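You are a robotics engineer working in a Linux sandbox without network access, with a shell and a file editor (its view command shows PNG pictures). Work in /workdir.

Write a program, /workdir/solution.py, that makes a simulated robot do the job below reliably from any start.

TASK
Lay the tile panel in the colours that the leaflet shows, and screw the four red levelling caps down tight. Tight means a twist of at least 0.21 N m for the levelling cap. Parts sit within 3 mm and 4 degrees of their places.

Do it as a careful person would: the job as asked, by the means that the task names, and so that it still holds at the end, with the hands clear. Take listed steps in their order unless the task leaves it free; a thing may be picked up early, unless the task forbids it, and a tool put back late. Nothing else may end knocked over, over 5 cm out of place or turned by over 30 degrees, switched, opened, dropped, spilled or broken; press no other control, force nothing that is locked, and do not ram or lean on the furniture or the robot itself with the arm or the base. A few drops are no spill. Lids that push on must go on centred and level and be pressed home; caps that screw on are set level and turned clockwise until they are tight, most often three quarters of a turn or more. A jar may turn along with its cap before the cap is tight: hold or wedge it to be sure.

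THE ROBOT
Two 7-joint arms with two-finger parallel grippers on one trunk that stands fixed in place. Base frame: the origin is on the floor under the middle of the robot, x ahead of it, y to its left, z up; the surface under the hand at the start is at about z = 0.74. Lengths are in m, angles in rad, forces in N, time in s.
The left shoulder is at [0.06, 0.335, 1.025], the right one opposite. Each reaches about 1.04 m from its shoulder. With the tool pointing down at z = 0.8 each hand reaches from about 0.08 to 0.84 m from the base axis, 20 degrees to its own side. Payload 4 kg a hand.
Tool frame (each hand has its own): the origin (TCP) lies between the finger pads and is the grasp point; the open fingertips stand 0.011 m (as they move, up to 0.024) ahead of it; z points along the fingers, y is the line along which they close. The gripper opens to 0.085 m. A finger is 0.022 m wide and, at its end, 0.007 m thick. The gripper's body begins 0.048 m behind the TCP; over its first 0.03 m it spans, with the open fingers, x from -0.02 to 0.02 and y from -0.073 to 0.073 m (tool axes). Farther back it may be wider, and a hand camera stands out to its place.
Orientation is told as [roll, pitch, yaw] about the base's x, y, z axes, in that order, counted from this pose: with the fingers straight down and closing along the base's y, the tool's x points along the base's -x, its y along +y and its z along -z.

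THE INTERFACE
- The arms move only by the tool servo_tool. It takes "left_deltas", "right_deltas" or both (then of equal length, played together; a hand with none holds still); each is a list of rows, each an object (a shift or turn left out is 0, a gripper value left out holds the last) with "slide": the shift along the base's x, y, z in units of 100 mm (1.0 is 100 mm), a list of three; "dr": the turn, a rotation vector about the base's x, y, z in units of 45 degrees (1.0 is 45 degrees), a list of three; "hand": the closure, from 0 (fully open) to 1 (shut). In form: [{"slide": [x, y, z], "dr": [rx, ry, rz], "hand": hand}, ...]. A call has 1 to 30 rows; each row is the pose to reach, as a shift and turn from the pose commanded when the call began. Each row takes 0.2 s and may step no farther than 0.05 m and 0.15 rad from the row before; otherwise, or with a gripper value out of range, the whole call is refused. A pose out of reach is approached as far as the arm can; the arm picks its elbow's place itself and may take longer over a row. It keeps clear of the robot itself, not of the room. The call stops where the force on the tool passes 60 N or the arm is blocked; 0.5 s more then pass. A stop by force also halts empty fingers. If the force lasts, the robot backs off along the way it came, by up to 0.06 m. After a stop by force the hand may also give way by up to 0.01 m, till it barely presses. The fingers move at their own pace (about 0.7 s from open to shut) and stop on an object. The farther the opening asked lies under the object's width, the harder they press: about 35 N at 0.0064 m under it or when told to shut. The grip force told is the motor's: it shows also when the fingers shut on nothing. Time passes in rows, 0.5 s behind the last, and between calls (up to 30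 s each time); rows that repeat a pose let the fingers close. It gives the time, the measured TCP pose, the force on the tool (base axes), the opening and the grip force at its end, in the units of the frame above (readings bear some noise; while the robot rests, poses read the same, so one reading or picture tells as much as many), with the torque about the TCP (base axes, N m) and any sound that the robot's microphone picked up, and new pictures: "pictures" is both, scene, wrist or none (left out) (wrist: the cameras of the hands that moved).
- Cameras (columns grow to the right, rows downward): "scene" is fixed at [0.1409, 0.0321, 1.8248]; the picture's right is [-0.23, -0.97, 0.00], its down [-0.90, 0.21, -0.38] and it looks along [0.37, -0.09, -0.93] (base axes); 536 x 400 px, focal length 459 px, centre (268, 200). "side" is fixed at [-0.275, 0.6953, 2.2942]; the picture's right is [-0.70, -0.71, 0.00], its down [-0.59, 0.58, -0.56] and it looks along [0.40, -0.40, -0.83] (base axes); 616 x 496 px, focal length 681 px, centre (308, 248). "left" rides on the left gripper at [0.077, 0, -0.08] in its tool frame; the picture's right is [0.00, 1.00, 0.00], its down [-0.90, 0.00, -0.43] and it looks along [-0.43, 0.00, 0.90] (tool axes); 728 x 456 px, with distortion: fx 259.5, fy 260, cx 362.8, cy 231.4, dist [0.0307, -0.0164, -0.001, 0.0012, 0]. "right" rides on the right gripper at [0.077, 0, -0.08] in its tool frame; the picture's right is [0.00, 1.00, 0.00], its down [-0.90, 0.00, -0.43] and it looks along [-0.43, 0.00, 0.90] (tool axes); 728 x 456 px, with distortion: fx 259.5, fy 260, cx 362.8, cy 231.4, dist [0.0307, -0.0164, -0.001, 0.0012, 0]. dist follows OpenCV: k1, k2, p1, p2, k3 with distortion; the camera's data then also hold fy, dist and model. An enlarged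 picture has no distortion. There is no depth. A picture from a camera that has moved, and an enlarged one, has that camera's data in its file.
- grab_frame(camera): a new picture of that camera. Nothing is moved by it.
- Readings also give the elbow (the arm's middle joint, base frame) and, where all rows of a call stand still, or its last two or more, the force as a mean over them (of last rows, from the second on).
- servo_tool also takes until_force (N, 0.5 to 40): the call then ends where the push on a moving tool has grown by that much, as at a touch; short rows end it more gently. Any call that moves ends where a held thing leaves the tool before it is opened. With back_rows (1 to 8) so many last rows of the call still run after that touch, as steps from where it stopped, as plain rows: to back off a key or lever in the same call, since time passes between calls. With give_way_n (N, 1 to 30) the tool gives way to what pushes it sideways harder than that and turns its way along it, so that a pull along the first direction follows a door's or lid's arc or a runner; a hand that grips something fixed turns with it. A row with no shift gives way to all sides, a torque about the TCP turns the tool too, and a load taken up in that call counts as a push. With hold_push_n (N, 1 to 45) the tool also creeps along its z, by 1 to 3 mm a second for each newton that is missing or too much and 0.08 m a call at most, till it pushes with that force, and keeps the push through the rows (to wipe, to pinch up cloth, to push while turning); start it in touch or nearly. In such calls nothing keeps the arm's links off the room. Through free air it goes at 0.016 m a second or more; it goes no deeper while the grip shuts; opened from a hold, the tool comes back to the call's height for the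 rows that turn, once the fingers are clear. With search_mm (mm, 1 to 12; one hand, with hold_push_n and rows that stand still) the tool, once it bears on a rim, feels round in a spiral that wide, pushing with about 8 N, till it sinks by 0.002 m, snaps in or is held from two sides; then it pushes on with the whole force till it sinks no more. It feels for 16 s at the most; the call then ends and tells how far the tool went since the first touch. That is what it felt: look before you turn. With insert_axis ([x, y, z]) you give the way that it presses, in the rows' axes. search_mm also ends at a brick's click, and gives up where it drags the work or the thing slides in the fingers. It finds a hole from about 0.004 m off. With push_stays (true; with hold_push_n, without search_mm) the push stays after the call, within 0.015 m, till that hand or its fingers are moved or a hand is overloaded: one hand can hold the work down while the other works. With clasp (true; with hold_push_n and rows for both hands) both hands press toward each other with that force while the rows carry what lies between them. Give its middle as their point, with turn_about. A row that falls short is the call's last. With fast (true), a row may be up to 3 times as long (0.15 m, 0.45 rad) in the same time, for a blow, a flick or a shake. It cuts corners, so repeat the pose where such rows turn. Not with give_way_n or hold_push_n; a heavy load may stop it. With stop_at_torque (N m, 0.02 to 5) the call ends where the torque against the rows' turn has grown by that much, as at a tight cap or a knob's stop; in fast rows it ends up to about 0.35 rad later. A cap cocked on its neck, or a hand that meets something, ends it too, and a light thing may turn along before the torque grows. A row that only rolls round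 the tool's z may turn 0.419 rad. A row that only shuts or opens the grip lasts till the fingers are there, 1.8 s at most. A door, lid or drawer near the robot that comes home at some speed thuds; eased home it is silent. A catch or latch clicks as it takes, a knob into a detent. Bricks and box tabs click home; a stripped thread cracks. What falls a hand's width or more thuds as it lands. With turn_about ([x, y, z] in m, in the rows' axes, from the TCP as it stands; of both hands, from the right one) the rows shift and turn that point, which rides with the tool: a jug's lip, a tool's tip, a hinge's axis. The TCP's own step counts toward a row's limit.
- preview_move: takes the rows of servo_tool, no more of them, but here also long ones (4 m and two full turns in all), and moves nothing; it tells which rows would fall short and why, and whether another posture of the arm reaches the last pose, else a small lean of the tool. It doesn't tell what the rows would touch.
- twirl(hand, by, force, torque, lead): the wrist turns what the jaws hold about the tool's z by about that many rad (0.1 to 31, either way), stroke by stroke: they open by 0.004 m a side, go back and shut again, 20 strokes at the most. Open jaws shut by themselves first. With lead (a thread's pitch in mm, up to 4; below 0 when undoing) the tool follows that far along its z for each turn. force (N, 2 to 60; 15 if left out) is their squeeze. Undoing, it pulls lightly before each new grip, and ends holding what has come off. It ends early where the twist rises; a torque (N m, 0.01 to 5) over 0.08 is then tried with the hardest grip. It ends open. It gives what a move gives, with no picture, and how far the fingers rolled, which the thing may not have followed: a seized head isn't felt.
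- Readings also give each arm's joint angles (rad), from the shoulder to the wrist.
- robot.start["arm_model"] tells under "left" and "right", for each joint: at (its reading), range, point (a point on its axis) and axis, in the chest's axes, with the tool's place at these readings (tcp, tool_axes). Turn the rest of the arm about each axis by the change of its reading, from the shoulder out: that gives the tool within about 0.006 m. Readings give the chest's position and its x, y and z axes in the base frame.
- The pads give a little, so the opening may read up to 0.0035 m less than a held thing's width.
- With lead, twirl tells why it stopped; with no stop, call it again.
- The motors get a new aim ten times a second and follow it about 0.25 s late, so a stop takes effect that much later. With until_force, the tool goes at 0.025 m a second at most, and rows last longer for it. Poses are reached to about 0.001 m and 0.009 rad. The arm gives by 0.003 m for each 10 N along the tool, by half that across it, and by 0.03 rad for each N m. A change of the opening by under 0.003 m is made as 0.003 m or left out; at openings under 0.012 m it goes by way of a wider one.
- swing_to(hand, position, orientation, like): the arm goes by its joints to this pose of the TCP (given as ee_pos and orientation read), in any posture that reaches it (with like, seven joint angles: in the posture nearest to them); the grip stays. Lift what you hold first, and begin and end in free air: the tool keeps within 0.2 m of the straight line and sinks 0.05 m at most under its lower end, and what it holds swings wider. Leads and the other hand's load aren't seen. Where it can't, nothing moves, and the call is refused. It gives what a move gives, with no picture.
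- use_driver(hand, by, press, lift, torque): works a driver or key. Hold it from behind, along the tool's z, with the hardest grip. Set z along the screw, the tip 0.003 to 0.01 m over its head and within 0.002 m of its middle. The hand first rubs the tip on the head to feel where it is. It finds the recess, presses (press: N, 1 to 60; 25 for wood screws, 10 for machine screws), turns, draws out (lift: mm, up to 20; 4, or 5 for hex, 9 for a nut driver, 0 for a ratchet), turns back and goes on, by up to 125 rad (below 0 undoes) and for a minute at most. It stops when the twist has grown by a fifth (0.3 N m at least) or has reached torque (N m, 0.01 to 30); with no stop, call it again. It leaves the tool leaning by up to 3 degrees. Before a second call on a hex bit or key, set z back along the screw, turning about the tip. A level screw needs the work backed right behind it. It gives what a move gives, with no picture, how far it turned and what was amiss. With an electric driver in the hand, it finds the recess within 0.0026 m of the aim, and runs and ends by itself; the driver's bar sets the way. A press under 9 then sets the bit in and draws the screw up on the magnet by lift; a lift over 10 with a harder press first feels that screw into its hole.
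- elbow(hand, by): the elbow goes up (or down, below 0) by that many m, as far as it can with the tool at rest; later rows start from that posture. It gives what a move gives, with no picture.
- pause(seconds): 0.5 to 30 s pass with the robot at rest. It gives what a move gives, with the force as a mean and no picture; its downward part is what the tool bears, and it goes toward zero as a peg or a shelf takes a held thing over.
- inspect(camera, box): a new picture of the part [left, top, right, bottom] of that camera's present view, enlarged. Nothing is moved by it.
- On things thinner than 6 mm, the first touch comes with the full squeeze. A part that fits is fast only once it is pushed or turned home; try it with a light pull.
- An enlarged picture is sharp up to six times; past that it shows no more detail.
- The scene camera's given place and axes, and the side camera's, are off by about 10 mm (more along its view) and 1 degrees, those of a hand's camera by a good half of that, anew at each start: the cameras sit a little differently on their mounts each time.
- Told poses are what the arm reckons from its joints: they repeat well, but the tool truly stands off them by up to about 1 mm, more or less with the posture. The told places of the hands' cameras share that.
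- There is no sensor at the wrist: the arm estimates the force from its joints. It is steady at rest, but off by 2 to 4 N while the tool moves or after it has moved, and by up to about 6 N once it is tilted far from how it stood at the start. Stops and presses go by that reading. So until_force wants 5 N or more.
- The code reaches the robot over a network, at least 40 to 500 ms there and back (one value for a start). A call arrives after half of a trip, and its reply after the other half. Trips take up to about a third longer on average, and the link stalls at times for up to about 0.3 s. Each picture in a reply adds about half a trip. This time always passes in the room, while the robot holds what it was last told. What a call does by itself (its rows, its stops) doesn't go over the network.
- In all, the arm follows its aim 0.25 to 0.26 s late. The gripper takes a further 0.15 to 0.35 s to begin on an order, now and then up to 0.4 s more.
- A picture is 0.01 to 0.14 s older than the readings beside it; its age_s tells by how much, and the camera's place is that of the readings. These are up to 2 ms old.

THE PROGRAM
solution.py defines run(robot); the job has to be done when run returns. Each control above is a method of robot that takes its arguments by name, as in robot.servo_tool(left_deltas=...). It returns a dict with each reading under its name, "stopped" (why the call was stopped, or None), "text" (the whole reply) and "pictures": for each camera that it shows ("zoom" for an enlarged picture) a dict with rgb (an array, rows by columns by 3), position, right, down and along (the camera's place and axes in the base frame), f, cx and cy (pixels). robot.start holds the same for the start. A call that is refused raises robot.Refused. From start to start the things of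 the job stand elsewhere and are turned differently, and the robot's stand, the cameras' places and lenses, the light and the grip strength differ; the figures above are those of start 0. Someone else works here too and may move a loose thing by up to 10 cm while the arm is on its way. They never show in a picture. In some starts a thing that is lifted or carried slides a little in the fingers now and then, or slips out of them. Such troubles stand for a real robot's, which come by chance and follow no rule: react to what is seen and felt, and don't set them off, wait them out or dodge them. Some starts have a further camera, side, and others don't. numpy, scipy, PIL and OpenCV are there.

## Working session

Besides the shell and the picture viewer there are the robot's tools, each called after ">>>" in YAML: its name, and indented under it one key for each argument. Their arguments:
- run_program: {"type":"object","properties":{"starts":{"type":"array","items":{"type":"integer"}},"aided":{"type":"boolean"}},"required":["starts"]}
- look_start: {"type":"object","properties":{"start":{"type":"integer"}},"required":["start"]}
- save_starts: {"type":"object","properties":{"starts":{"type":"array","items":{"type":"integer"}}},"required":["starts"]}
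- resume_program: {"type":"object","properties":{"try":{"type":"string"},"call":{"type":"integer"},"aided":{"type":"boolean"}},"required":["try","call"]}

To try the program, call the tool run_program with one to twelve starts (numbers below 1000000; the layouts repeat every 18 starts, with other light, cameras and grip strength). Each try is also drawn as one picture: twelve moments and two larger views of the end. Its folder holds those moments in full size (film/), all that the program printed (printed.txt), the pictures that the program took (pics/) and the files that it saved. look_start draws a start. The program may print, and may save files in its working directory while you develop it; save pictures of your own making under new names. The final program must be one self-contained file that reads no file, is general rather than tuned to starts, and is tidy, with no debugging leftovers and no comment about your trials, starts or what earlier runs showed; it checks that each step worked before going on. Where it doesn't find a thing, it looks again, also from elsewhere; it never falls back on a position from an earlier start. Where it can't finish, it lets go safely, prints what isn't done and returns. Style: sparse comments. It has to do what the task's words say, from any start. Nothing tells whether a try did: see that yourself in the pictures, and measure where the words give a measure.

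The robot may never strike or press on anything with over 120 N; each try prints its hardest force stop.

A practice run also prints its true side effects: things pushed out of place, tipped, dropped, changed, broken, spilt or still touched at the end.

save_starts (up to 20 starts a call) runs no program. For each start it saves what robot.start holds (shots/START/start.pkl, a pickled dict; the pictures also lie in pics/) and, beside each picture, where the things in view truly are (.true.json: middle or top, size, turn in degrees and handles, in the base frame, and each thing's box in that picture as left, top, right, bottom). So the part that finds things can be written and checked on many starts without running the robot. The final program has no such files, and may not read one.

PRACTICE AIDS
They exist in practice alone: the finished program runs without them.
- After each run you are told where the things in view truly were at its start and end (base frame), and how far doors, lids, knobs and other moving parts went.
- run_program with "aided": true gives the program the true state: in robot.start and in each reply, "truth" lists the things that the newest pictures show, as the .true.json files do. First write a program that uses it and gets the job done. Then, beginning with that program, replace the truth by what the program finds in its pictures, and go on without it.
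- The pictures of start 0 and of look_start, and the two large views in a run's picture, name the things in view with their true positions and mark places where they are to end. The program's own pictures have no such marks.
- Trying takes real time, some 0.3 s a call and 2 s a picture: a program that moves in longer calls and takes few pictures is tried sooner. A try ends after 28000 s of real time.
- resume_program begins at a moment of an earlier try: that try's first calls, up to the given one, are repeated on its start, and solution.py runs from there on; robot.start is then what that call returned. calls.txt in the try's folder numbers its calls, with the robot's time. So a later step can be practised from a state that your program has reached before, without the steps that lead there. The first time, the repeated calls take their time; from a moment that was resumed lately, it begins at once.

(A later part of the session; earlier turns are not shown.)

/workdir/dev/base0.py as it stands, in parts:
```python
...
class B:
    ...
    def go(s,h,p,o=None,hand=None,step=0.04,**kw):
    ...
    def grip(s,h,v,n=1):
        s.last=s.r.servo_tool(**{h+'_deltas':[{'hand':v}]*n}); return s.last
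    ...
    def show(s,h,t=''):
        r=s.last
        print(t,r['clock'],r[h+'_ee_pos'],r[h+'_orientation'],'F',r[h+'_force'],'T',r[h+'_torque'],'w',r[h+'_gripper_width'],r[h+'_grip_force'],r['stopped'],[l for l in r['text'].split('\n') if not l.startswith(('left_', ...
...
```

```bash
cd /workdir; cat $(ls -d runs/* | tail -1)/printed.txt | cut -c1-520
```

```text
down 7.0 [0.5133, 0.3358, 0.7779] [0.002, 0.004, 1.443] F [0.3, 0.4, 2.7] T [-0.11, 0.09, -0.08] w 0.0585 0.1 None ["left joints allow a turn about the tool's z of: [2.269, -5.76]"]
grip 9.1 [0.5136, 0.337, 0.7784] [0.002, 0.004, 1.445] F [-0.8, -0.9, 3.5] T [-0.13, 0.08, -0.08] w 0.0448 34.2 None ["left joints allow a turn about the tool's z of: [2.269, -5.76]"]
lift 10.4 [0.5144, 0.3366, 0.84] [0.002, 0.004, 1.445] F [0.2, 0.9, 0.4] T [-0.05, -0.08, -0.04] w 0.0448 34.2 None ["left joints allow a turn about the tool's z of: [2.269, -5.76]"]
hover 13.3 [0.4749, 0.0866, 0.8224] [0.002, 0.003, 1.594] F [-0.2, -0.6, 2.1] T [0.23, 0.03, 0.05] w 0.0448 34.4 None ["left joints allow a turn about the tool's z of: [2.967, -5.061]"]
low 15.2 [0.4749, 0.0865, 0.8002] [0.002, 0.003, 1.594] F [-0.1, -0.6, 0.7] T [0.26, -0.01, -0.1] w 0.0448 34.4 None ["left joints allow a turn about the tool's z of: [2.967, -4.887]"]
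touch 18.6 [0.4753, 0.0864, 0.7901] [0.002, 0.003, 1.594] F [0.9, -1.4, 3.2] T [0.3, 0.2, 0.05] w 0.0448 34.0 stopped in row 13 (left hand): the force on the tool changed by as much as was asked; the commanded pose now lies on the row's line, as far along as the tool got ["left joints allow a turn about the tool's z of: [2.967, -4.887]", "stopped in row 13 (left hand): the force on the tool changed by as much as was asked; the commanded pose now lies on the row's line, as far along as the tool got"]
open 20.0 [0.4742, 0.0863, 0.7903] [0.002, 0.003, 1.594] F [1.3, -1.0, 3.3] T [0.19, 0.1, 0.01] w 0.0493 0.0 None ["left joints allow a turn about the tool's z of: [2.967, -4.887]"]
[{'name': 'green wall tile', 'centre': [0.475, 0.085, 0.767], 'size': [0.14, 0.045, 0.012], 'yaw': -89.0, 'tilt': 0, 'foot_top_z': [0.761, 0.773]}]
down 25.7 [0.6562, 0.3184, 0.7778] [0.005, 0.002, 1.452] F [-0.7, -0.5, 1.2] T [0.09, -0.25, 0.0] w 0.0585 0.0 None ["left joints allow a turn about the tool's z of: [1.92, -5.411]"]
grip 27.5 [0.6562, 0.3184, 0.7778] [0.004, 0.002, 1.45] F [-0.1, -0.6, 1.3] T [0.22, -0.17, 0.01] w 0.0451 34.4 None ["left joints allow a turn about the tool's z of: [1.92, -5.411]"]
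lift 28.9 [0.6563, 0.3185, 0.8406] [0.005, 0.002, 1.452] F [-0.3, -0.5, 0.7] T [0.06, -0.26, -0.16] w 0.0451 34.6 None ["left joints allow a turn about the tool's z of: [1.92, -5.236]"]
hover 32.6 [0.4786, -0.058, 0.8224] [0.002, 0.002, 1.592] F [-1.0, -0.7, 0.2] T [0.2, -0.31, 0.02] w 0.0451 34.4 None ["left joints allow a turn about the tool's z of: [2.793, -4.538]"]
low 34.5 [0.478, -0.0585, 0.8001] [0.003, 0.002, 1.592] F [1.5, -1.4, -0.3] T [0.38, 0.07, 0.02] w 0.0451 34.6 None ["left joints allow a turn about the tool's z of: [2.967, -4.538]"]
touch 38.1 [0.4787, -0.0585, 0.7899] [0.003, 0.002, 1.592] F [-0.3, -1.9, 1.4] T [0.36, -0.21, -0.01] w 0.0451 34.4 stopped in row 15 (left hand): the force on the tool changed by as much as was asked; the commanded pose now lies on the row's line, as far along as the tool got ["left joints allow a turn about the tool's z of: [2.967, -4.538]", "stopped in row 15 (left hand): the force on the tool changed by as much as was asked; the commanded pose now lies on the row's line, as far along as the tool got"]
open 39.3 [0.4787, -0.0585, 0.7898] [0.003, 0.002, 1.592] F [-0.3, -2.0, 1.8] T [0.36, -0.21, -0.04] w 0.0493 0.0 None ["left joints allow a turn about the tool's z of: [2.967, -4.538]"]
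[{'name': 'green wall tile', 'centre': [0.475, 0.085, 0.767], 'size': [0.14, 0.045, 0.012], 'yaw': -89.0, 'tilt': 0, 'foot_top_z': [0.761, 0.773]}, {'name': 'white wall tile', 'centre': [0.479, -0.06, 0.767], 'size': [0.14, 0.045, 0.012], 'yaw': -89.0, 'tilt': 0, 'foot_top_z': [0.761, 0.773]}]
down 49.0 [0.4332, -0.4214, 0.7777] [0.0, 0.002, -1.327] F [-0.5, -0.3, 1.2] T [0.08, -0.14, -0.02] w 0.0585 0.1 None ["right joints allow a turn about the tool's z of: [6.283, -2.094]"]
grip 50.9 [0.4332, -0.4214, 0.778] [0.0, 0.0, -1.325] F [-0.7, 0.4, 1.9] T [-0.1, -0.13, -0.02] w 0.0448 34.0 None ["right joints allow a turn about the tool's z of: [6.283, -2.094]"]
lift 52.3 [0.4334, -0.4219, 0.8407] [0.0, 0.0, -1.327] F [0.7, -0.4, -0.8] T [0.09, 0.08, -0.07] w 0.0448 34.7 None ["right joints allow a turn about the tool's z of: [6.283, -2.094]"]
hover 56.0 [0.5267, -0.0038, 0.8228] [0.005, 0.0, -1.548] F [-0.5, -0.5, 0.2] T [0.19, -0.08, -0.01] w 0.0448 34.2 None ["right joints allow a turn about the tool's z of: [4.712, -2.793]"]
low 57.9 [0.5266, -0.004, 0.7998] [0.002, -0.002, -1.548] F [0.8, -0.3, -0.9] T [0.02, -0.15, 0.0] w 0.0448 34.5 None ["right joints allow a turn about the tool's z of: [4.712, -2.793]"]
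touch 60.3 [0.5266, -0.0039, 0.7949] [0.0, -0.002, -1.548] F [-0.4, -0.2, 2.8] T [0.07, -0.18, 0.04] w 0.0448 33.9 stopped in row 9 (right hand): the force on the tool changed by as much as was asked; the commanded pose now lies on the row's line, as far along as the tool got ["right joints allow a turn about the tool's z of: [4.712, -2.793]", "stopped in row 9 (right hand): the force on the tool changed by as much as was asked; the commanded pose now lies on the row's line, as far along as the tool got"]
open 61.5 [0.5265, -0.0039, 0.7948] [0.0, -0.002, -1.548] F [-0.6, -0.3, 2.5] T [0.09, -0.2, 0.02] w 0.0493 0.1 None ["right joints allow a turn about the tool's z of: [4.712, -2.793]"]
[{'name': 'green wall tile', 'centre': [0.475, 0.085, 0.767], 'size': [0.14, 0.045, 0.012], 'yaw': -89.0, 'tilt': 0, 'foot_top_z': [0.761, 0.773]}, {'name': 'white wall tile', 'centre': [0.479, -0.06, 0.767], 'size': [0.14, 0.045, 0.012], 'yaw': -89.0, 'tilt': 0, 'foot_top_z': [0.761, 0.773]}, {'name': 'yellow wall tile', 'centre': [0.527, 0.013, 0.767], 'size': [0.14, 0.045, 0.012], 'yaw': 91.0, 'tilt': 0, 'foot_top_z': [0.761, 0.773]}]
cap 68.9 [0.6658, -0.312, 0.786] [0.0, 0.0, -1.498] F [-0.9, -0.3, 2.2] T [0.11, -0.19, -0.02] w 0.0263 34.8 None ["right joints allow a turn about the tool's z of: [5.236, -2.094]"]
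hover 75.0 [0.5003, 0.0124, 0.8302] [0.0, 0.0, -1.498] F [0.1, 0.5, 0.0] T [0.0, -0.03, 0.04] w 0.0263 34.1 None ["right joints allow a turn about the tool's z of: [4.712, -2.793]"]
touch 78.8 [0.5013, 0.0127, 0.816] [0.002, 0.0, -1.498] F [1.0, -0.3, 1.5] T [0.07, -0.06, -0.04] w 0.0263 35.0 stopped in row 15 (right hand): the force on the tool changed by as much as was asked; the commanded pose now lies on the row's line, as far along as the tool got ["right joints allow a turn about the tool's z of: [4.712, -2.793]", "stopped in row 15 (right hand): the force on the tool changed by as much as was asked; the commanded pose now lies on the row's line, as far along as the tool got"]
MARK
twirl 86.8 [0.5015, 0.0126, 0.8158] [0.004, 0.002, -3.067] F [-0.3, -0.1, 0.9] T [-0.06, -0.07, -0.05] w 0.0392 0.0 None ['fingers rolled: 1.571', 'strokes: 2']
[{'name': 'levelling cap', 'centre': [0.501, 0.013, 0.791], 'size': [0.033, 0.033, 0.025], 'yaw': -174.0, 'tilt': 0, 'foot_top_z': [0.779, 0.804]}]
twirl 94.4 [0.5013, 0.0124, 0.8155] [0.0, 0.0, 1.642] F [1.1, 0.0, 0.2] T [0.03, 0.15, 0.02] w 0.0392 0.0 None ['fingers rolled: 1.571', 'strokes: 2']
[{'name': 'levelling cap', 'centre': [0.501, 0.013, 0.791], 'size': [0.033, 0.033, 0.025], 'yaw': 96.0, 'tilt': 0, 'foot_top_z': [0.778, 0.803]}]
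twirl 109.8 [0.5012, 0.0119, 0.8155] [0.002, -0.002, 1.114] F [0.9, 0.1, 1.9] T [-0.12, 0.05, 0.06] w 0.0395 0.0 None ['fingers rolled: 1.571', 'strokes: 2']
[{'name': 'levelling cap', 'centre': [0.501, 0.013, 0.79], 'size': [0.033, 0.033, 0.025], 'yaw': 5.0, 'tilt': 0, 'foot_top_z': [0.778, 0.803]}]
twirl 125.5 [0.501, 0.012, 0.8152] [0.001, -0.001, 0.592] F [-0.9, -0.8, 1.9] T [0.12, -0.08, -0.01] w 0.0384 0.0 None ['fingers rolled: 1.571', 'strokes: 2']
[{'name': 'levelling cap', 'centre': [0.501, 0.013, 0.79], 'size': [0.033, 0.033, 0.025], 'yaw': -80.0, 'tilt': 0, 'foot_top_z': [0.777, 0.802]}]
twirl 147.3 [0.5012, 0.0123, 0.8154] [-0.003, 0.0, 1.11] F [0.8, -0.3, -0.8] T [-0.02, -0.02, -0.04] w 0.0367 0.1 None ['fingers rolled: 1.571', 'strokes: 2']
[{'name': 'levelling cap', 'centre': [0.501, 0.013, 0.79], 'size': [0.033, 0.033, 0.025], 'yaw': -170.0, 'tilt': 0, 'foot_top_z': [0.777, 0.802]}]
twirl 162.7 [0.5013, 0.0124, 0.8147] [0.004, 0.0, 0.585] F [0.7, 0.2, 1.6] T [0.0, -0.04, -0.03] w 0.0395 0.1 None ['fingers rolled: 1.571', 'strokes: 2']
[{'name': 'levelling cap', 'centre': [0.501, 0.013, 0.789], 'size': [0.033, 0.033, 0.025], 'yaw': 100.0, 'tilt': 0, 'foot_top_z': [0.777, 0.802]}]
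twirl 185.1 [0.5015, 0.0127, 0.8151] [0.005, 0.002, 1.108] F [-0.1, 1.2, 1.3] T [-0.22, -0.11, -0.12] w 0.0367 0.1 None ['fingers rolled: 1.571', 'strokes: 2']
[{'name': 'levelling cap', 'centre': [0.501, 0.013, 0.789], 'size': [0.033, 0.033, 0.025], 'yaw': 10.0, 'tilt': 0, 'foot_top_z': [0.776, 0.801]}]
twirl 199.7 [0.5013, 0.0123, 0.8148] [0.007, 0.002, 0.587] F [-0.5, 1.3, 1.0] T [-0.14, -0.21, -0.01] w 0.0395 0.0 None ['fingers rolled: 1.571', 'strokes: 2']
[{'name': 'levelling cap', 'centre': [0.501, 0.013, 0.788], 'size': [0.033, 0.033, 0.025], 'yaw': -79.0, 'tilt': 0, 'foot_top_z': [0.776, 0.801]}]
twirl 221.8 [0.5012, 0.0116, 0.8146] [0.009, -0.002, 1.113] F [0.4, 0.5, 1.5] T [-0.11, 0.0, 0.02] w 0.0367 0.1 None ['fingers rolled: 1.571', 'strokes: 2']
[{'name': 'levelling cap', 'centre': [0.501, 0.013, 0.788], 'size': [0.033, 0.033, 0.025], 'yaw': -169.0, 'tilt': 0, 'foot_top_z': [0.776, 0.801]}]
twirl 236.9 [0.5019, 0.0126, 0.8143] [0.009, 0.001, 0.593] F [-1.6, -0.6, 0.8] T [0.13, -0.24, 0.04] w 0.0395 0.0 None ['fingers rolled: 1.571', 'strokes: 2']
[{'name': 'levelling cap', 'centre': [0.501, 0.013, 0.788], 'size': [0.033, 0.033, 0.025], 'yaw': 101.0, 'tilt': 0, 'foot_top_z': [0.775, 0.8]}]
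twirl 258.7 [0.501, 0.0118, 0.8147] [0.004, -0.009, 1.119] F [-1.2, -1.2, 0.9] T [0.21, -0.35, -0.07] w 0.0367 0.1 None ['fingers rolled: 1.571', 'strokes: 2']
[{'name': 'levelling cap', 'centre': [0.501, 0.013, 0.787], 'size': [0.033, 0.033, 0.025], 'yaw': 11.0, 'tilt': 0, 'foot_top_z': [0.775, 0.8]}]
twirl 273.4 [0.5006, 0.0118, 0.8147] [0.005, -0.004, 0.597] F [0.7, -1.5, -0.1] T [0.15, 0.08, -0.05] w 0.0395 0.1 None ['fingers rolled: 1.571', 'strokes: 2']
[{'name': 'levelling cap', 'centre': [0.501, 0.013, 0.787], 'size': [0.033, 0.033, 0.025], 'yaw': -79.0, 'tilt': 0, 'foot_top_z': [0.774, 0.799]}]
twirl 295.8 [0.5015, 0.013, 0.8148] [-0.005, -0.005, 1.12] F [0.1, 0.3, 1.2] T [-0.06, -0.08, 0.11] w 0.0367 0.1 None ['fingers rolled: 1.571', 'strokes: 2']
[{'name': 'levelling cap', 'centre': [0.501, 0.013, 0.787], 'size': [0.033, 0.033, 0.025], 'yaw': -168.0, 'tilt': 0, 'foot_top_z': [0.774, 0.799]}]
twirl 310.7 [0.5019, 0.013, 0.8149] [-0.007, -0.012, 0.595] F [-1.6, -0.1, 1.1] T [0.02, -0.46, -0.01] w 0.0395 0.1 None ['fingers rolled: 1.571', 'strokes: 2']
[{'name': 'levelling cap', 'centre': [0.501, 0.013, 0.786], 'size': [0.033, 0.033, 0.025], 'yaw': 101.0, 'tilt': 0, 'foot_top_z': [0.774, 0.799]}]
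```

```bash
cd /workdir; tail -5 runs/007_start0/calls.txt; grep -n twirl runs/007_start0/calls.txt | head -2; cat > dev/e5.py <<'E'
def run(robot):
    robot.start.update(robot.pause(seconds=0.5))
    b=B(robot);h='right';b.show(h)
    p=np.array([0.5013,0.0127,0.812])
    b.go(h,p,[0,0,-0.4]);b.show(h)
    b.grip(h,1.0);b.show(h)
    yaw=-0.4
    for k in range(70):
        yaw-=0.07 if k>14 else 0.15
        b.go(h,p,[0,0,yaw]);r=b.last
        t=[t for t in r.get('truth',[]) if 'cap' in t['name'] and abs(t['centre'][1])<0.2]
        if k%3==0:
            tr=robot.grab_frame(camera='scene')['truth']+robot.grab_frame(camera=h)['truth'];t=[(t['centre'],t['yaw']) for t in tr if ('cap' in t['name'] or 'backer' in t['name']) and abs(t['centre'][1])<0.2]
        print(round(yaw,2),r[h+'_orientation'][2],r[h+'_torque'],r[h+'_force'],r[h+'_gripper_width'],r['stopped'],[l for l in r['text'].split('\n') if not l.startswith(('left_','right_','chest','clock','right joints'))],t)
        if yaw<-5.3: break
E
cat dev/base0.py dev/e5.py > solution.py
```

```text
88 295.8 s twirl
89 295.8 s grab_frame
90 310.7 s twirl
91 310.8 s grab_frame
92 310.9 s inspect
64:64 86.8 s twirl
66:66 94.4 s twirl
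```

>>> resume_program:
  try: "007_start0"
  call: 90
  aided: true

```text
start 0: the program ran to its end; ended at 362 s after 92 calls; force stops 0; side effects: tile cap1 is still touched; picture: runs/008_start0/film.png
truly, at the start (base frame, m): tile backer board middle [0.535, 0.013, 0.763], turned -89.0 degrees; green wall tile middle [0.514, 0.335, 0.755], turned -97.0 degrees; white wall tile middle [0.656, 0.317, 0.755], turned -97.0 degrees; white half tile middle [0.51, -0.398, 0.755], turned -85.0 degrees; yellow wall tile middle [0.429, -0.405, 0.755], turned 104.0 degrees; green half tile middle [0.479, -0.273, 0.755], turned 7.0 degrees; white wall tile middle [0.421, 0.418, 0.755], turned -144.0 degrees; green wall tile middle [0.585, 0.326, 0.755], turned -97.0 degrees; blue border tile middle [0.566, -0.345, 0.755], turned -85.0 degrees; blue border tile middle [0.613, -0.341, 0.755], turned -85.0 degrees; levelling cap middle [0.671, -0.252, 0.761], turned 24.0 degrees; levelling cap middle [0.666, -0.312, 0.761], turned -85.0 degrees; levelling cap middle [0.671, -0.36, 0.761], turned -85.0 degrees; levelling cap middle [0.675, -0.408, 0.761], turned -85.0 degrees; small tile board middle [0.549, -0.347, 0.744], turned -85.0 degrees; long tile board middle [0.549, 0.33, 0.744], turned -97.0 degrees
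truly, at the end (base frame, m): tile backer board middle [0.528, 0.016, 0.763], turned -89.0 degrees; green wall tile middle [0.469, 0.088, 0.767], turned -89.0 degrees; white wall tile middle [0.471, -0.058, 0.767], turned -89.0 degrees; white half tile middle [0.51, -0.398, 0.755], turned -85.0 degrees; yellow wall tile middle [0.52, 0.015, 0.767], turned 91.0 degrees; green half tile middle [0.479, -0.273, 0.755], turned 7.0 degrees; white wall tile middle [0.421, 0.418, 0.755], turned -144.0 degrees; green wall tile middle [0.585, 0.326, 0.755], turned -97.0 degrees; blue border tile middle [0.566, -0.345, 0.755], turned -85.0 degrees; blue border tile middle [0.613, -0.341, 0.755], turned -85.0 degrees; levelling cap middle [0.671, -0.252, 0.761], turned 24.0 degrees; levelling cap middle [0.495, 0.015, 0.786], turned 107.0 degrees; levelling cap middle [0.671, -0.36, 0.761], turned -85.0 degrees; levelling cap middle [0.675, -0.408, 0.761], turned -85.0 degrees; long tile board middle [0.549, 0.33, 0.744], turned -97.0 degrees; small tile board middle [0.549, -0.347, 0.744], turned -85.0 degrees
5, 0.786], 107.0)]
-4.89 -0.096 [-0.2, -0.36, -0.12] [9.9, -4.1, 6.1] 0.0244 None ['right hand out of reach, approached as far as the arm can: row 1 (row 1: joint 7 at its end (1 is at the shoulder); short by 0.0 m and 0.07 rad)'] [{'name': 'levelling cap', 'centre': [0.495, 0.015, 0.786], 'size': [0.033, 0.033, 0.025], 'yaw': 107.0, 'tilt': 0, 'foot_top_z': [0.774, 0.799]}]
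-4.96 -0.096 [-0.21, -0.36, -0.12] [9.9, -4.0, 6.0] 0.0244 None ['right hand out of reach, approached as far as the arm can: row 1 (row 1: joint 7 at its end (1 is at the shoulder); short by 0.0 m and 0.07 rad)'] [{'name': 'levelling cap', 'centre': [0.495, 0.015, 0.786], 'size': [0.033, 0.033, 0.025], 'yaw': 107.0, 'tilt': 0, 'foot_top_z': [0.774, 0.799]}]
-5.03 -0.096 [-0.2, -0.36, -0.12] [9.8, -4.1, 5.9] 0.0244 None ['right hand out of reach, approached as far as the arm can: row 1 (row 1: joint 7 at its end (1 is at the shoulder); short by 0.0 m and 0.07 rad)'] [([0.528, 0.016, 0.763], -89.0), ([0.495, 0.015, 0.786], 107.0), ([0.528, 0.016, 0.763], -89.0), ([0.495, 0.015, 0.786], 107.0)]
-5.1 -0.096 [-0.21, -0.34, -0.12] [9.9, -4.0, 6.0] 0.0244 None ['right hand out of reach, approached as far as the arm can: row 1 (row 1: joint 7 at its end (1 is at the shoulder); short by 0.0 m and 0.07 rad)'] [{'name': 'levelling cap', 'centre': [0.495, 0.015, 0.786], 'size': [0.033, 0.033, 0.025], 'yaw': 107.0, 'tilt': 0, 'foot_top_z': [0.774, 0.799]}]
-5.17 -0.096 [-0.19, -0.38, -0.13] [9.8, -4.0, 6.0] 0.0244 None ['right hand out of reach, approached as far as the arm can: row 1 (row 1: joint 7 at its end (1 is at the shoulder); short by 0.0 m and 0.07 rad)'] [{'name': 'levelling cap', 'centre': [0.495, 0.015, 0.786], 'size': [0.033, 0.033, 0.025], 'yaw': 107.0, 'tilt': 0, 'foot_top_z': [0.774, 0.799]}]
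-5.24 -0.096 [-0.19, -0.37, -0.13] [9.7, -4.1, 6.0] 0.0244 None ['right hand out of reach, approached as far as the arm can: row 1 (row 1: joint 7 at its end (1 is at the shoulder); short by 0.0 m and 0.07 rad)'] [([0.528, 0.016, 0.763], -89.0), ([0.495, 0.015, 0.786], 107.0), ([0.528, 0.016, 0.763], -89.0), ([0.495, 0.015, 0.786], 107.0)]
-5.31 -0.096 [-0.19, -0.36, -0.14] [9.7, -4.1, 6.0] 0.0244 None ['right hand out of reach, approached as far as the arm can: row 1 (row 1: joint 7 at its end (1 is at the shoulder); short by 0.0 m and 0.07 rad)'] [{'name': 'levelling cap', 'centre': [0.495, 0.015, 0.786], 'size': [0.033, 0.033, 0.025], 'yaw': 107.0, 'tilt': 0, 'foot_top_z': [0.774, 0.799]}]
```

```bash
cd /workdir; cat $(ls -d runs/* | tail -1)/printed.txt | cut -c1-260
```

```text
 311.8 [0.5018, 0.0131, 0.815] [-0.007, -0.012, 0.595] F [-1.7, -0.2, 1.1] T [0.04, -0.46, -0.02] w 0.0395 0.0 None []
 314.2 [0.5001, 0.0138, 0.8121] [0.006, -0.002, -0.099] F [-0.4, 1.0, 0.9] T [-0.15, -0.21, 0.05] w 0.0395 0.0 None ['right hand out of reach, approached as far as the arm can: row 6 (row 6: joint 7 at its end (1 is at the shoulder); short by 0.001 m and 0.052
 315.5 [0.5003, 0.0125, 0.8125] [0.004, -0.002, -0.101] F [-0.1, -1.4, 0.2] T [-0.25, -0.11, 0.04] w 0.0244 34.9 None ["right joints allow a turn about the tool's z of: [0.0, -6.109]"]
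-0.55 -0.101 [-0.23, -0.11, 0.06] [1.0, -1.3, -0.2] 0.0244 None ['right hand out of reach, approached as far as the arm can: row 1 (row 1: joint 7 at its end (1 is at the shoulder); short by 0.001 m and 0.07 rad)'] [([0.534, 0.013, 0.763], -89.0), ([0.501, 0.0
-0.7 -0.101 [-0.33, -0.08, 0.09] [2.8, -1.4, 1.0] 0.0244 None ['right hand out of reach, approached as far as the arm can: row 1 (row 1: joint 7 at its end (1 is at the shoulder); short by 0.001 m and 0.07 rad)'] [{'name': 'levelling cap', 'centre': [0.501, 0.
-0.85 -0.101 [-0.19, -0.12, 0.04] [4.6, -1.2, 0.5] 0.0244 None ['right hand out of reach, approached as far as the arm can: row 1 (row 1: joint 7 at its end (1 is at the shoulder); short by 0.001 m and 0.07 rad)'] [{'name': 'levelling cap', 'centre': [0.501, 0
-1.0 -0.103 [-0.16, -0.13, 0.06] [5.1, -3.2, 0.6] 0.0244 None ['right hand out of reach, approached as far as the arm can: row 1 (row 1: joint 7 at its end (1 is at the shoulder); short by 0.001 m and 0.07 rad)'] [([0.534, 0.013, 0.763], -89.0), ([0.501, 0.013
-1.15 -0.103 [-0.13, -0.15, 0.05] [7.1, -3.2, 0.4] 0.0244 None ['right hand out of reach, approached as far as the arm can: row 1 (row 1: joint 7 at its end (1 is at the shoulder); short by 0.001 m and 0.07 rad)'] [{'name': 'levelling cap', 'centre': [0.501, 0
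-1.3 -0.105 [-0.18, -0.18, 0.08] [8.5, -3.2, 1.8] 0.0244 None ['right hand out of reach, approached as far as the arm can: row 1 (row 1: joint 7 at its end (1 is at the shoulder); short by 0.001 m and 0.07 rad)'] [{'name': 'levelling cap', 'centre': [0.501, 0.
-1.45 -0.105 [-0.19, -0.23, 0.06] [10.5, -2.9, 1.5] 0.0244 None ['right hand out of reach, approached as far as the arm can: row 1 (row 1: joint 7 at its end (1 is at the shoulder); short by 0.001 m and 0.07 rad)'] [([0.534, 0.013, 0.763], -89.0), ([0.501, 0.0
-1.6 -0.105 [-0.2, -0.28, 0.11] [11.7, -2.8, 1.2] 0.0244 None ['right hand out of reach, approached as far as the arm can: row 1 (row 1: joint 7 at its end (1 is at the shoulder); short by 0.001 m and 0.07 rad)'] [{'name': 'levelling cap', 'centre': [0.501, 0.
-1.75 -0.106 [-0.16, -0.37, 0.05] [10.8, -4.8, 1.2] 0.0244 None ['right hand out of reach, approached as far as the arm can: row 1 (row 1: joint 7 at its end (1 is at the shoulder); short by 0.001 m and 0.07 rad)'] [{'name': 'levelling cap', 'centre': [0.501, 
-1.9 -0.098 [-0.25, -0.44, -0.02] [11.6, -3.9, 2.6] 0.0244 None ['right hand out of reach, approached as far as the arm can: row 1 (row 1: joint 7 at its end (1 is at the shoulder); short by 0.001 m and 0.07 rad)'] [([0.534, 0.013, 0.763], -89.0), ([0.501, 0.0
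-2.05 -0.096 [-0.24, -0.35, -0.02] [11.9, -4.1, 3.7] 0.0244 None ['right hand out of reach, approached as far as the arm can: row 1 (row 1: joint 7 at its end (1 is at the shoulder); short by 0.001 m and 0.07 rad)'] [{'name': 'levelling cap', 'centre': [0.499,
-2.2 -0.096 [-0.2, -0.36, -0.02] [12.2, -4.5, 3.6] 0.0244 None ['right hand out of reach, approached as far as the arm can: row 1 (row 1: joint 7 at its end (1 is at the shoulder); short by 0.001 m and 0.07 rad)'] [{'name': 'levelling cap', 'centre': [0.499, 0
-2.35 -0.096 [-0.23, -0.41, 0.03] [12.0, -4.3, 3.9] 0.0244 None ['right hand out of reach, approached as far as the arm can: row 1 (row 1: joint 7 at its end (1 is at the shoulder); short by 0.001 m and 0.07 rad)'] [([0.53, 0.014, 0.763], -89.0), ([0.497, 0.01
-2.5 -0.096 [-0.25, -0.38, 0.05] [12.4, -4.8, 5.5] 0.0244 None ['right hand out of reach, approached as far as the arm can: row 1 (row 1: joint 7 at its end (1 is at the shoulder); short by 0.001 m and 0.07 rad)'] [{'name': 'levelling cap', 'centre': [0.497, 0
-2.65 -0.096 [-0.17, -0.39, -0.14] [10.4, -4.4, 5.7] 0.0244 None ['right hand out of reach, approached as far as the arm can: row 1 (row 1: joint 7 at its end (1 is at the shoulder); short by 0.001 m and 0.07 rad)'] [{'name': 'levelling cap', 'centre': [0.495,
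-2.72 -0.096 [-0.18, -0.44, -0.13] [10.2, -4.3, 5.9] 0.0244 None ['right hand out of reach, approached as far as the arm can: row 1 (row 1: joint 7 at its end (1 is at the shoulder); short by 0.0 m and 0.07 rad)'] [([0.528, 0.015, 0.763], -89.0), ([0.495, 0.01
-2.79 -0.096 [-0.17, -0.42, -0.12] [10.2, -4.3, 5.9] 0.0244 None ['right hand out of reach, approached as far as the arm can: row 1 (row 1: joint 7 at its end (1 is at the shoulder); short by 0.0 m and 0.07 rad)'] [{'name': 'levelling cap', 'centre': [0.495, 0
-2.86 -0.096 [-0.18, -0.4, -0.13] [10.2, -4.3, 5.9] 0.0244 None ['right hand out of reach, approached as far as the arm can: row 1 (row 1: joint 7 at its end (1 is at the shoulder); short by 0.0 m and 0.07 rad)'] [{'name': 'levelling cap', 'centre': [0.495, 0.
-2.93 -0.096 [-0.18, -0.4, -0.16] [10.2, -4.3, 6.0] 0.0244 None ['right hand out of reach, approached as far as the arm can: row 1 (row 1: joint 7 at its end (1 is at the shoulder); short by 0.0 m and 0.07 rad)'] [([0.528, 0.015, 0.763], -89.0), ([0.495, 0.015
-3.0 -0.096 [-0.19, -0.41, -0.13] [10.2, -4.3, 5.9] 0.0244 None ['right hand out of reach, approached as far as the arm can: row 1 (row 1: joint 7 at its end (1 is at the shoulder); short by 0.0 m and 0.07 rad)'] [{'name': 'levelling cap', 'centre': [0.495, 0.
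-3.07 -0.096 [-0.2, -0.41, -0.15] [10.2, -4.2, 5.9] 0.0244 None ['right hand out of reach, approached as far as the arm can: row 1 (row 1: joint 7 at its end (1 is at the shoulder); short by 0.0 m and 0.07 rad)'] [{'name': 'levelling cap', 'centre': [0.495, 0.
-3.14 -0.096 [-0.17, -0.38, -0.16] [10.2, -4.3, 5.9] 0.0244 None ['right hand out of reach, approached as far as the arm can: row 1 (row 1: joint 7 at its end (1 is at the shoulder); short by 0.0 m and 0.07 rad)'] [([0.528, 0.016, 0.763], -89.0), ([0.495, 0.01
-3.21 -0.096 [-0.17, -0.38, -0.14] [10.2, -4.3, 5.9] 0.0244 None ['right hand out of reach, approached as far as the arm can: row 1 (row 1: joint 7 at its end (1 is at the shoulder); short by 0.0 m and 0.07 rad)'] [{'name': 'levelling cap', 'centre': [0.495, 0
-3.28 -0.096 [-0.19, -0.4, -0.14] [10.2, -4.2, 5.9] 0.0244 None ['right hand out of reach, approached as far as the arm can: row 1 (row 1: joint 7 at its end (1 is at the shoulder); short by 0.0 m and 0.07 rad)'] [{'name': 'levelling cap', 'centre': [0.495, 0.
-3.35 -0.096 [-0.19, -0.42, -0.12] [10.1, -4.2, 6.0] 0.0244 None ['right hand out of reach, approached as far as the arm can: row 1 (row 1: joint 7 at its end (1 is at the shoulder); short by 0.0 m and 0.07 rad)'] [([0.528, 0.016, 0.763], -89.0), ([0.495, 0.01
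-3.42 -0.096 [-0.19, -0.38, -0.15] [10.2, -4.2, 6.0] 0.0244 None ['right hand out of reach, approached as far as the arm can: row 1 (row 1: joint 7 at its end (1 is at the shoulder); short by 0.0 m and 0.07 rad)'] [{'name': 'levelling cap', 'centre': [0.495, 0
-3.49 -0.096 [-0.16, -0.4, -0.14] [10.1, -4.2, 6.0] 0.0244 None ['right hand out of reach, approached as far as the arm can: row 1 (row 1: joint 7 at its end (1 is at the shoulder); short by 0.0 m and 0.07 rad)'] [{'name': 'levelling cap', 'centre': [0.495, 0.
-3.56 -0.096 [-0.19, -0.4, -0.14] [10.1, -4.2, 6.0] 0.0244 None ['right hand out of reach, approached as far as the arm can: row 1 (row 1: joint 7 at its end (1 is at the shoulder); short by 0.0 m and 0.07 rad)'] [([0.528, 0.016, 0.763], -89.0), ([0.495, 0.015
-3.63 -0.096 [-0.18, -0.41, -0.13] [10.1, -4.2, 5.9] 0.0244 None ['right hand out of reach, approached as far as the arm can: row 1 (row 1: joint 7 at its end (1 is at the shoulder); short by 0.0 m and 0.07 rad)'] [{'name': 'levelling cap', 'centre': [0.495, 0
-3.7 -0.096 [-0.18, -0.38, -0.15] [10.1, -4.2, 6.0] 0.0244 None ['right hand out of reach, approached as far as the arm can: row 1 (row 1: joint 7 at its end (1 is at the shoulder); short by 0.0 m and 0.07 rad)'] [{'name': 'levelling cap', 'centre': [0.495, 0.
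-3.77 -0.096 [-0.18, -0.39, -0.12] [10.0, -4.1, 6.0] 0.0244 None ['right hand out of reach, approached as far as the arm can: row 1 (row 1: joint 7 at its end (1 is at the shoulder); short by 0.0 m and 0.07 rad)'] [([0.528, 0.016, 0.763], -89.0), ([0.495, 0.01
-3.84 -0.096 [-0.16, -0.37, -0.14] [10.1, -4.2, 6.0] 0.0244 None ['right hand out of reach, approached as far as the arm can: row 1 (row 1: joint 7 at its end (1 is at the shoulder); short by 0.0 m and 0.07 rad)'] [{'name': 'levelling cap', 'centre': [0.495, 0
-3.91 -0.096 [-0.2, -0.37, -0.13] [10.1, -4.2, 5.9] 0.0244 None ['right hand out of reach, approached as far as the arm can: row 1 (row 1: joint 7 at its end (1 is at the shoulder); short by 0.0 m and 0.07 rad)'] [{'name': 'levelling cap', 'centre': [0.495, 0.
-3.98 -0.096 [-0.17, -0.4, -0.15] [10.0, -4.2, 6.0] 0.0244 None ['right hand out of reach, approached as far as the arm can: row 1 (row 1: joint 7 at its end (1 is at the shoulder); short by 0.0 m and 0.07 rad)'] [([0.528, 0.016, 0.763], -89.0), ([0.495, 0.015
-4.05 -0.096 [-0.18, -0.39, -0.13] [10.0, -4.1, 6.0] 0.0244 None ['right hand out of reach, approached as far as the arm can: row 1 (row 1: joint 7 at its end (1 is at the shoulder); short by 0.0 m and 0.07 rad)'] [{'name': 'levelling cap', 'centre': [0.495, 0
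-4.12 -0.096 [-0.19, -0.38, -0.13] [10.0, -4.2, 6.0] 0.0244 None ['right hand out of reach, approached as far as the arm can: row 1 (row 1: joint 7 at its end (1 is at the shoulder); short by 0.0 m and 0.07 rad)'] [{'name': 'levelling cap', 'centre': [0.495, 0
-4.19 -0.096 [-0.18, -0.37, -0.12] [10.0, -4.1, 6.0] 0.0244 None ['right hand out of reach, approached as far as the arm can: row 1 (row 1: joint 7 at its end (1 is at the shoulder); short by 0.0 m and 0.07 rad)'] [([0.528, 0.016, 0.763], -89.0), ([0.495, 0.01
-4.26 -0.096 [-0.19, -0.37, -0.13] [10.1, -4.1, 6.0] 0.0244 None ['right hand out of reach, approached as far as the arm can: row 1 (row 1: joint 7 at its end (1 is at the shoulder); short by 0.0 m and 0.07 rad)'] [{'name': 'levelling cap', 'centre': [0.495, 0
-4.33 -0.096 [-0.18, -0.36, -0.12] [10.0, -4.1, 6.1] 0.0244 None ['right hand out of reach, approached as far as the arm can: row 1 (row 1: joint 7 at its end (1 is at the shoulder); short by 0.0 m and 0.07 rad)'] [{'name': 'levelling cap', 'centre': [0.495, 0
-4.4 -0.096 [-0.18, -0.39, -0.13] [10.0, -4.1, 5.9] 0.0244 None ['right hand out of reach, approached as far as the arm can: row 1 (row 1: joint 7 at its end (1 is at the shoulder); short by 0.0 m and 0.07 rad)'] [([0.528, 0.016, 0.763], -89.0), ([0.495, 0.015
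-4.47 -0.096 [-0.18, -0.38, -0.14] [9.9, -4.2, 6.0] 0.0244 None ['right hand out of reach, approached as far as the arm can: row 1 (row 1: joint 7 at its end (1 is at the shoulder); short by 0.0 m and 0.07 rad)'] [{'name': 'levelling cap', 'centre': [0.495, 0.
-4.54 -0.096 [-0.2, -0.37, -0.12] [10.0, -4.1, 6.0] 0.0244 None ['right hand out of reach, approached as far as the arm can: row 1 (row 1: joint 7 at its end (1 is at the shoulder); short by 0.0 m and 0.07 rad)'] [{'name': 'levelling cap', 'centre': [0.495, 0.
-4.61 -0.096 [-0.2, -0.38, -0.13] [10.0, -4.1, 6.0] 0.0244 None ['right hand out of reach, approached as far as the arm can: row 1 (row 1: joint 7 at its end (1 is at the shoulder); short by 0.0 m and 0.07 rad)'] [([0.528, 0.016, 0.763], -89.0), ([0.495, 0.015
-4.68 -0.096 [-0.19, -0.39, -0.12] [9.9, -4.0, 6.0] 0.0244 None ['right hand out of reach, approached as far as the arm can: row 1 (row 1: joint 7 at its end (1 is at the shoulder); short by 0.0 m and 0.07 rad)'] [{'name': 'levelling cap', 'centre': [0.495, 0.
-4.75 -0.096 [-0.2, -0.38, -0.13] [9.9, -4.1, 6.1] 0.0244 None ['right hand out of reach, approached as far as the arm can: row 1 (row 1: joint 7 at its end (1 is at the shoulder); short by 0.0 m and 0.07 rad)'] [{'name': 'levelling cap', 'centre': [0.495, 0.0
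-4.82 -0.096 [-0.21, -0.39, -0.12] [10.0, -4.0, 6.0] 0.0244 None ['right hand out of reach, approached as far as the arm can: row 1 (row 1: joint 7 at its end (1 is at the shoulder); short by 0.0 m and 0.07 rad)'] [([0.528, 0.016, 0.763], -89.0), ([0.495, 0.01
-4.89 -0.096 [-0.2, -0.36, -0.12] [9.9, -4.1, 6.1] 0.0244 None ['right hand out of reach, approached as far as the arm can: row 1 (row 1: joint 7 at its end (1 is at the shoulder); short by 0.0 m and 0.07 rad)'] [{'name': 'levelling cap', 'centre': [0.495, 0.0
-4.96 -0.096 [-0.21, -0.36, -0.12] [9.9, -4.0, 6.0] 0.0244 None ['right hand out of reach, approached as far as the arm can: row 1 (row 1: joint 7 at its end (1 is at the shoulder); short by 0.0 m and 0.07 rad)'] [{'name': 'levelling cap', 'centre': [0.495, 0.
-5.03 -0.096 [-0.2, -0.36, -0.12] [9.8, -4.1, 5.9] 0.0244 None ['right hand out of reach, approached as far as the arm can: row 1 (row 1: joint 7 at its end (1 is at the shoulder); short by 0.0 m and 0.07 rad)'] [([0.528, 0.016, 0.763], -89.0), ([0.495, 0.015,
-5.1 -0.096 [-0.21, -0.34, -0.12] [9.9, -4.0, 6.0] 0.0244 None ['right hand out of reach, approached as far as the arm can: row 1 (row 1: joint 7 at its end (1 is at the shoulder); short by 0.0 m and 0.07 rad)'] [{'name': 'levelling cap', 'centre': [0.495, 0.0
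-5.17 -0.096 [-0.19, -0.38, -0.13] [9.8, -4.0, 6.0] 0.0244 None ['right hand out of reach, approached as far as the arm can: row 1 (row 1: joint 7 at its end (1 is at the shoulder); short by 0.0 m and 0.07 rad)'] [{'name': 'levelling cap', 'centre': [0.495, 0.
-5.24 -0.096 [-0.19, -0.37, -0.13] [9.7, -4.1, 6.0] 0.0244 None ['right hand out of reach, approached as far as the arm can: row 1 (row 1: joint 7 at its end (1 is at the shoulder); short by 0.0 m and 0.07 rad)'] [([0.528, 0.016, 0.763], -89.0), ([0.495, 0.015
-5.31 -0.096 [-0.19, -0.36, -0.14] [9.7, -4.1, 6.0] 0.0244 None ['right hand out of reach, approached as far as the arm can: row 1 (row 1: joint 7 at its end (1 is at the shoulder); short by 0.0 m and 0.07 rad)'] [{'name': 'levelling cap', 'centre': [0.495, 0.
```

```bash
cd /workdir; cat > dev/e5.py <<'E'
def run(robot):
    robot.start.update(robot.pause(seconds=0.5))
    b=B(robot);h='right'
    p=np.array([0.5013,0.0127,0.812])
    for y in (2.0,3.5,5.0): b.go(h,p,[0,0,y])
    b.grip(h,1.0);print(b.last['right_joint angles'])
    yaw=5.0
    for k in range(60):
        yaw-=0.07 if k>7 else 0.2
        b.go(h,p,[0,0,yaw]);r=b.last
        t=[(t['centre'][2],t['yaw']) for t in robot.grab_frame(camera=h)['truth'] if ('cap' in t['name'] or 'backer' in t['name']) and abs(t['centre'][1])<0.2] if k%3==0 else ''
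        print(round(yaw,2),round(r[h+'_orientation'][2]%6.2832,3),r[h+'_torque'][2],r[h+'_force'],r[h+'_gripper_width'],r['stopped'] or '',[l[:60] for l in r['text'].split('\n') if not l.startswith(('left_','right_','chest','clock','right joints'))] or '',t)
        if yaw<1.0: break
    b.grip(h,0.5);b.go(h,p+[0,0,0.05])
E
cat dev/base0.py dev/e5.py > solution.py
```

```text
(no output)
```

>>> resume_program:
  try: "007_start0"
  call: 90
  aided: true

```text
start 0: the program ran to its end; ended at 364 s after 65 calls; force stops 0; side effects: none; picture: runs/009_start0/film.png
truly, at the start (base frame, m): tile backer board middle [0.535, 0.013, 0.763], turned -89.0 degrees; green wall tile middle [0.514, 0.335, 0.755], turned -97.0 degrees; white wall tile middle [0.656, 0.317, 0.755], turned -97.0 degrees; white half tile middle [0.51, -0.398, 0.755], turned -85.0 degrees; yellow wall tile middle [0.429, -0.405, 0.755], turned 104.0 degrees; green half tile middle [0.479, -0.273, 0.755], turned 7.0 degrees; white wall tile middle [0.421, 0.418, 0.755], turned -144.0 degrees; green wall tile middle [0.585, 0.326, 0.755], turned -97.0 degrees; blue border tile middle [0.566, -0.345, 0.755], turned -85.0 degrees; blue border tile middle [0.613, -0.341, 0.755], turned -85.0 degrees; levelling cap middle [0.671, -0.252, 0.761], turned 24.0 degrees; levelling cap middle [0.666, -0.312, 0.761], turned -85.0 degrees; levelling cap middle [0.671, -0.36, 0.761], turned -85.0 degrees; levelling cap middle [0.675, -0.408, 0.761], turned -85.0 degrees; small tile board middle [0.549, -0.347, 0.744], turned -85.0 degrees; long tile board middle [0.549, 0.33, 0.744], turned -97.0 degrees
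truly, at the end (base frame, m): tile backer board middle [0.534, 0.013, 0.763], turned -89.0 degrees; green wall tile middle [0.475, 0.085, 0.767], turned -89.0 degrees; white wall tile middle [0.478, -0.06, 0.767], turned -89.0 degrees; white half tile middle [0.51, -0.398, 0.755], turned -85.0 degrees; yellow wall tile middle [0.527, 0.013, 0.767], turned 91.0 degrees; green half tile middle [0.479, -0.273, 0.755], turned 7.0 degrees; white wall tile middle [0.421, 0.418, 0.755], turned -144.0 degrees; green wall tile middle [0.585, 0.326, 0.755], turned -97.0 degrees; blue border tile middle [0.566, -0.345, 0.755], turned -85.0 degrees; blue border tile middle [0.613, -0.341, 0.755], turned -85.0 degrees; levelling cap middle [0.671, -0.252, 0.761], turned 24.0 degrees; levelling cap middle [0.501, 0.013, 0.785], turned -93.0 degrees; levelling cap middle [0.671, -0.36, 0.761], turned -85.0 degrees; levelling cap middle [0.675, -0.408, 0.761], turned -85.0 degrees; long tile board middle [0.549, 0.33, 0.744], turned -97.0 degrees; small tile board middle [0.549, -0.347, 0.744], turned -85.0 degrees
[0.407, 0.878, -0.471, 1.395, 0.442, 0.969, 0.878]
4.8 4.798 0.0 [-0.8, 1.0, 0.4] 0.0263   [(0.763, -89.0), (0.786, 90.0)]
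4.6 4.602 0.04 [-1.4, -0.9, 1.8] 0.0263   
4.4 4.4 0.06 [-1.3, 0.4, 1.3] 0.0263   
4.2 4.197 0.04 [-0.1, -0.8, 1.5] 0.0263   [(0.763, -89.0), (0.786, 55.0)]
4.0 4.003 0.01 [-0.4, -0.2, 1.2] 0.0263   
3.8 3.801 0.1 [1.0, -0.7, 0.7] 0.0263   
3.6 3.602 -0.08 [-0.4, 0.8, 0.7] 0.0263   [(0.763, -89.0), (0.786, 21.0)]
3.4 3.4 -0.12 [0.7, -0.7, 0.5] 0.0263   
3.33 3.333 -0.03 [-1.3, 1.2, 0.9] 0.0263   
3.26 3.26 0.05 [-0.9, -0.6, 0.5] 0.0263   [(0.763, -89.0), (0.786, 2.0)]
3.19 3.19 0.03 [0.6, -0.3, 0.8] 0.0263   
3.12 3.122 0.01 [0.3, -0.6, 0.9] 0.0263   
3.05 3.051 -0.08 [-0.3, 0.1, 0.1] 0.0263   [(0.763, -89.0), (0.786, -10.0)]
2.98 2.985 -0.06 [-0.7, -0.5, -2.0] 0.0263   
2.91 2.911 -0.09 [1.2, -0.2, -2.4] 0.0263   
2.84 2.84 0.09 [0.1, 0.0, -1.8] 0.0263   [(0.763, -89.0), (0.786, -22.0)]
2.77 2.772 -0.09 [-0.3, 0.3, -2.2] 0.0263   
2.7 2.702 -0.05 [-0.7, 0.4, -3.5] 0.0263   
2.63 2.634 0.13 [-0.4, -0.6, -2.5] 0.0263   [(0.763, -89.0), (0.786, -34.0)]
2.56 2.564 0.03 [0.2, 0.6, -1.9] 0.0263   
2.49 2.494 0.05 [0.8, 1.3, -3.0] 0.0263   
2.42 2.421 0.04 [1.2, 0.0, -2.9] 0.0263   [(0.763, -89.0), (0.786, -46.0)]
2.35 2.353 -0.01 [-1.3, 1.1, -2.7] 0.0263   
2.28 2.281 -0.01 [0.2, 0.5, -2.3] 0.0263   
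2.21 2.21 -0.01 [-0.4, -0.1, -3.2] 0.0263   [(0.763, -89.0), (0.786, -59.0)]
2.14 2.14 0.05 [-0.4, -0.2, -3.0] 0.0263   
2.07 2.072 0.05 [0.4, -0.3, -2.8] 0.0263   
2.0 2.005 0.02 [0.6, 0.0, -2.4] 0.0263   [(0.763, -89.0), (0.786, -70.0)]
1.93 1.932 0.05 [0.4, 0.7, -2.0] 0.0263   
1.86 1.86 0.12 [0.0, 1.3, -2.7] 0.0263   
1.79 1.796 0.07 [1.4, 0.6, -3.7] 0.0263   [(0.763, -89.0), (0.785, -82.0)]
1.72 1.73 0.23 [0.1, 1.3, -1.2] 0.0263   
1.65 1.66 0.22 [1.2, 0.4, -1.6] 0.0263   
1.58 1.587 0.28 [-1.2, -0.6, 1.6] 0.0263   [(0.763, -89.0), (0.785, -87.0)]
1.51 1.515 0.18 [-0.2, -0.2, 0.2] 0.026   
1.44 1.442 0.18 [0.2, 0.7, -0.4] 0.026   
1.37 1.372 0.03 [-0.6, 0.9, -1.2] 0.0255   [(0.763, -89.0), (0.785, -87.0)]
1.3 1.295 -0.12 [-0.1, 0.2, 0.0] 0.0249   
1.23 1.239 0.14 [-0.2, 1.6, -0.1] 0.0244   
1.16 1.171 0.06 [-0.1, -0.2, 2.7] 0.0244   [(0.763, -89.0), (0.785, -89.0)]
1.09 1.11 0.4 [-1.1, -0.6, 2.4] 0.0249   
1.02 1.04 0.4 [0.2, 0.2, 2.9] 0.0252   
0.95 0.96 0.34 [0.0, -0.1, 3.4] 0.0255   [(0.763, -89.0), (0.785, -93.0)]
```

```bash
cd /workdir; cat $(ls -d runs/* | tail -1)/printed.txt | cut -c1-160 | head -32
```

```text
[0.407, 0.878, -0.471, 1.395, 0.442, 0.969, 0.878]
4.8 4.798 0.0 [-0.8, 1.0, 0.4] 0.0263   [(0.763, -89.0), (0.786, 90.0)]
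4.6 4.602 0.04 [-1.4, -0.9, 1.8] 0.0263   
4.4 4.4 0.06 [-1.3, 0.4, 1.3] 0.0263   
4.2 4.197 0.04 [-0.1, -0.8, 1.5] 0.0263   [(0.763, -89.0), (0.786, 55.0)]
4.0 4.003 0.01 [-0.4, -0.2, 1.2] 0.0263   
3.8 3.801 0.1 [1.0, -0.7, 0.7] 0.0263   
3.6 3.602 -0.08 [-0.4, 0.8, 0.7] 0.0263   [(0.763, -89.0), (0.786, 21.0)]
3.4 3.4 -0.12 [0.7, -0.7, 0.5] 0.0263   
3.33 3.333 -0.03 [-1.3, 1.2, 0.9] 0.0263   
3.26 3.26 0.05 [-0.9, -0.6, 0.5] 0.0263   [(0.763, -89.0), (0.786, 2.0)]
3.19 3.19 0.03 [0.6, -0.3, 0.8] 0.0263   
3.12 3.122 0.01 [0.3, -0.6, 0.9] 0.0263   
3.05 3.051 -0.08 [-0.3, 0.1, 0.1] 0.0263   [(0.763, -89.0), (0.786, -10.0)]
2.98 2.985 -0.06 [-0.7, -0.5, -2.0] 0.0263   
2.91 2.911 -0.09 [1.2, -0.2, -2.4] 0.0263   
2.84 2.84 0.09 [0.1, 0.0, -1.8] 0.0263   [(0.763, -89.0), (0.786, -22.0)]
2.77 2.772 -0.09 [-0.3, 0.3, -2.2] 0.0263   
2.7 2.702 -0.05 [-0.7, 0.4, -3.5] 0.0263   
2.63 2.634 0.13 [-0.4, -0.6, -2.5] 0.0263   [(0.763, -89.0), (0.786, -34.0)]
2.56 2.564 0.03 [0.2, 0.6, -1.9] 0.0263   
2.49 2.494 0.05 [0.8, 1.3, -3.0] 0.0263   
2.42 2.421 0.04 [1.2, 0.0, -2.9] 0.0263   [(0.763, -89.0), (0.786, -46.0)]
2.35 2.353 -0.01 [-1.3, 1.1, -2.7] 0.0263   
2.28 2.281 -0.01 [0.2, 0.5, -2.3] 0.0263   
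2.21 2.21 -0.01 [-0.4, -0.1, -3.2] 0.0263   [(0.763, -89.0), (0.786, -59.0)]
2.14 2.14 0.05 [-0.4, -0.2, -3.0] 0.0263   
2.07 2.072 0.05 [0.4, -0.3, -2.8] 0.0263   
2.0 2.005 0.02 [0.6, 0.0, -2.4] 0.0263   [(0.763, -89.0), (0.786, -70.0)]
1.93 1.932 0.05 [0.4, 0.7, -2.0] 0.0263   
1.86 1.86 0.12 [0.0, 1.3, -2.7] 0.0263   
1.79 1.796 0.07 [1.4, 0.6, -3.7] 0.0263   [(0.763, -89.0), (0.785, -82.0)]
```

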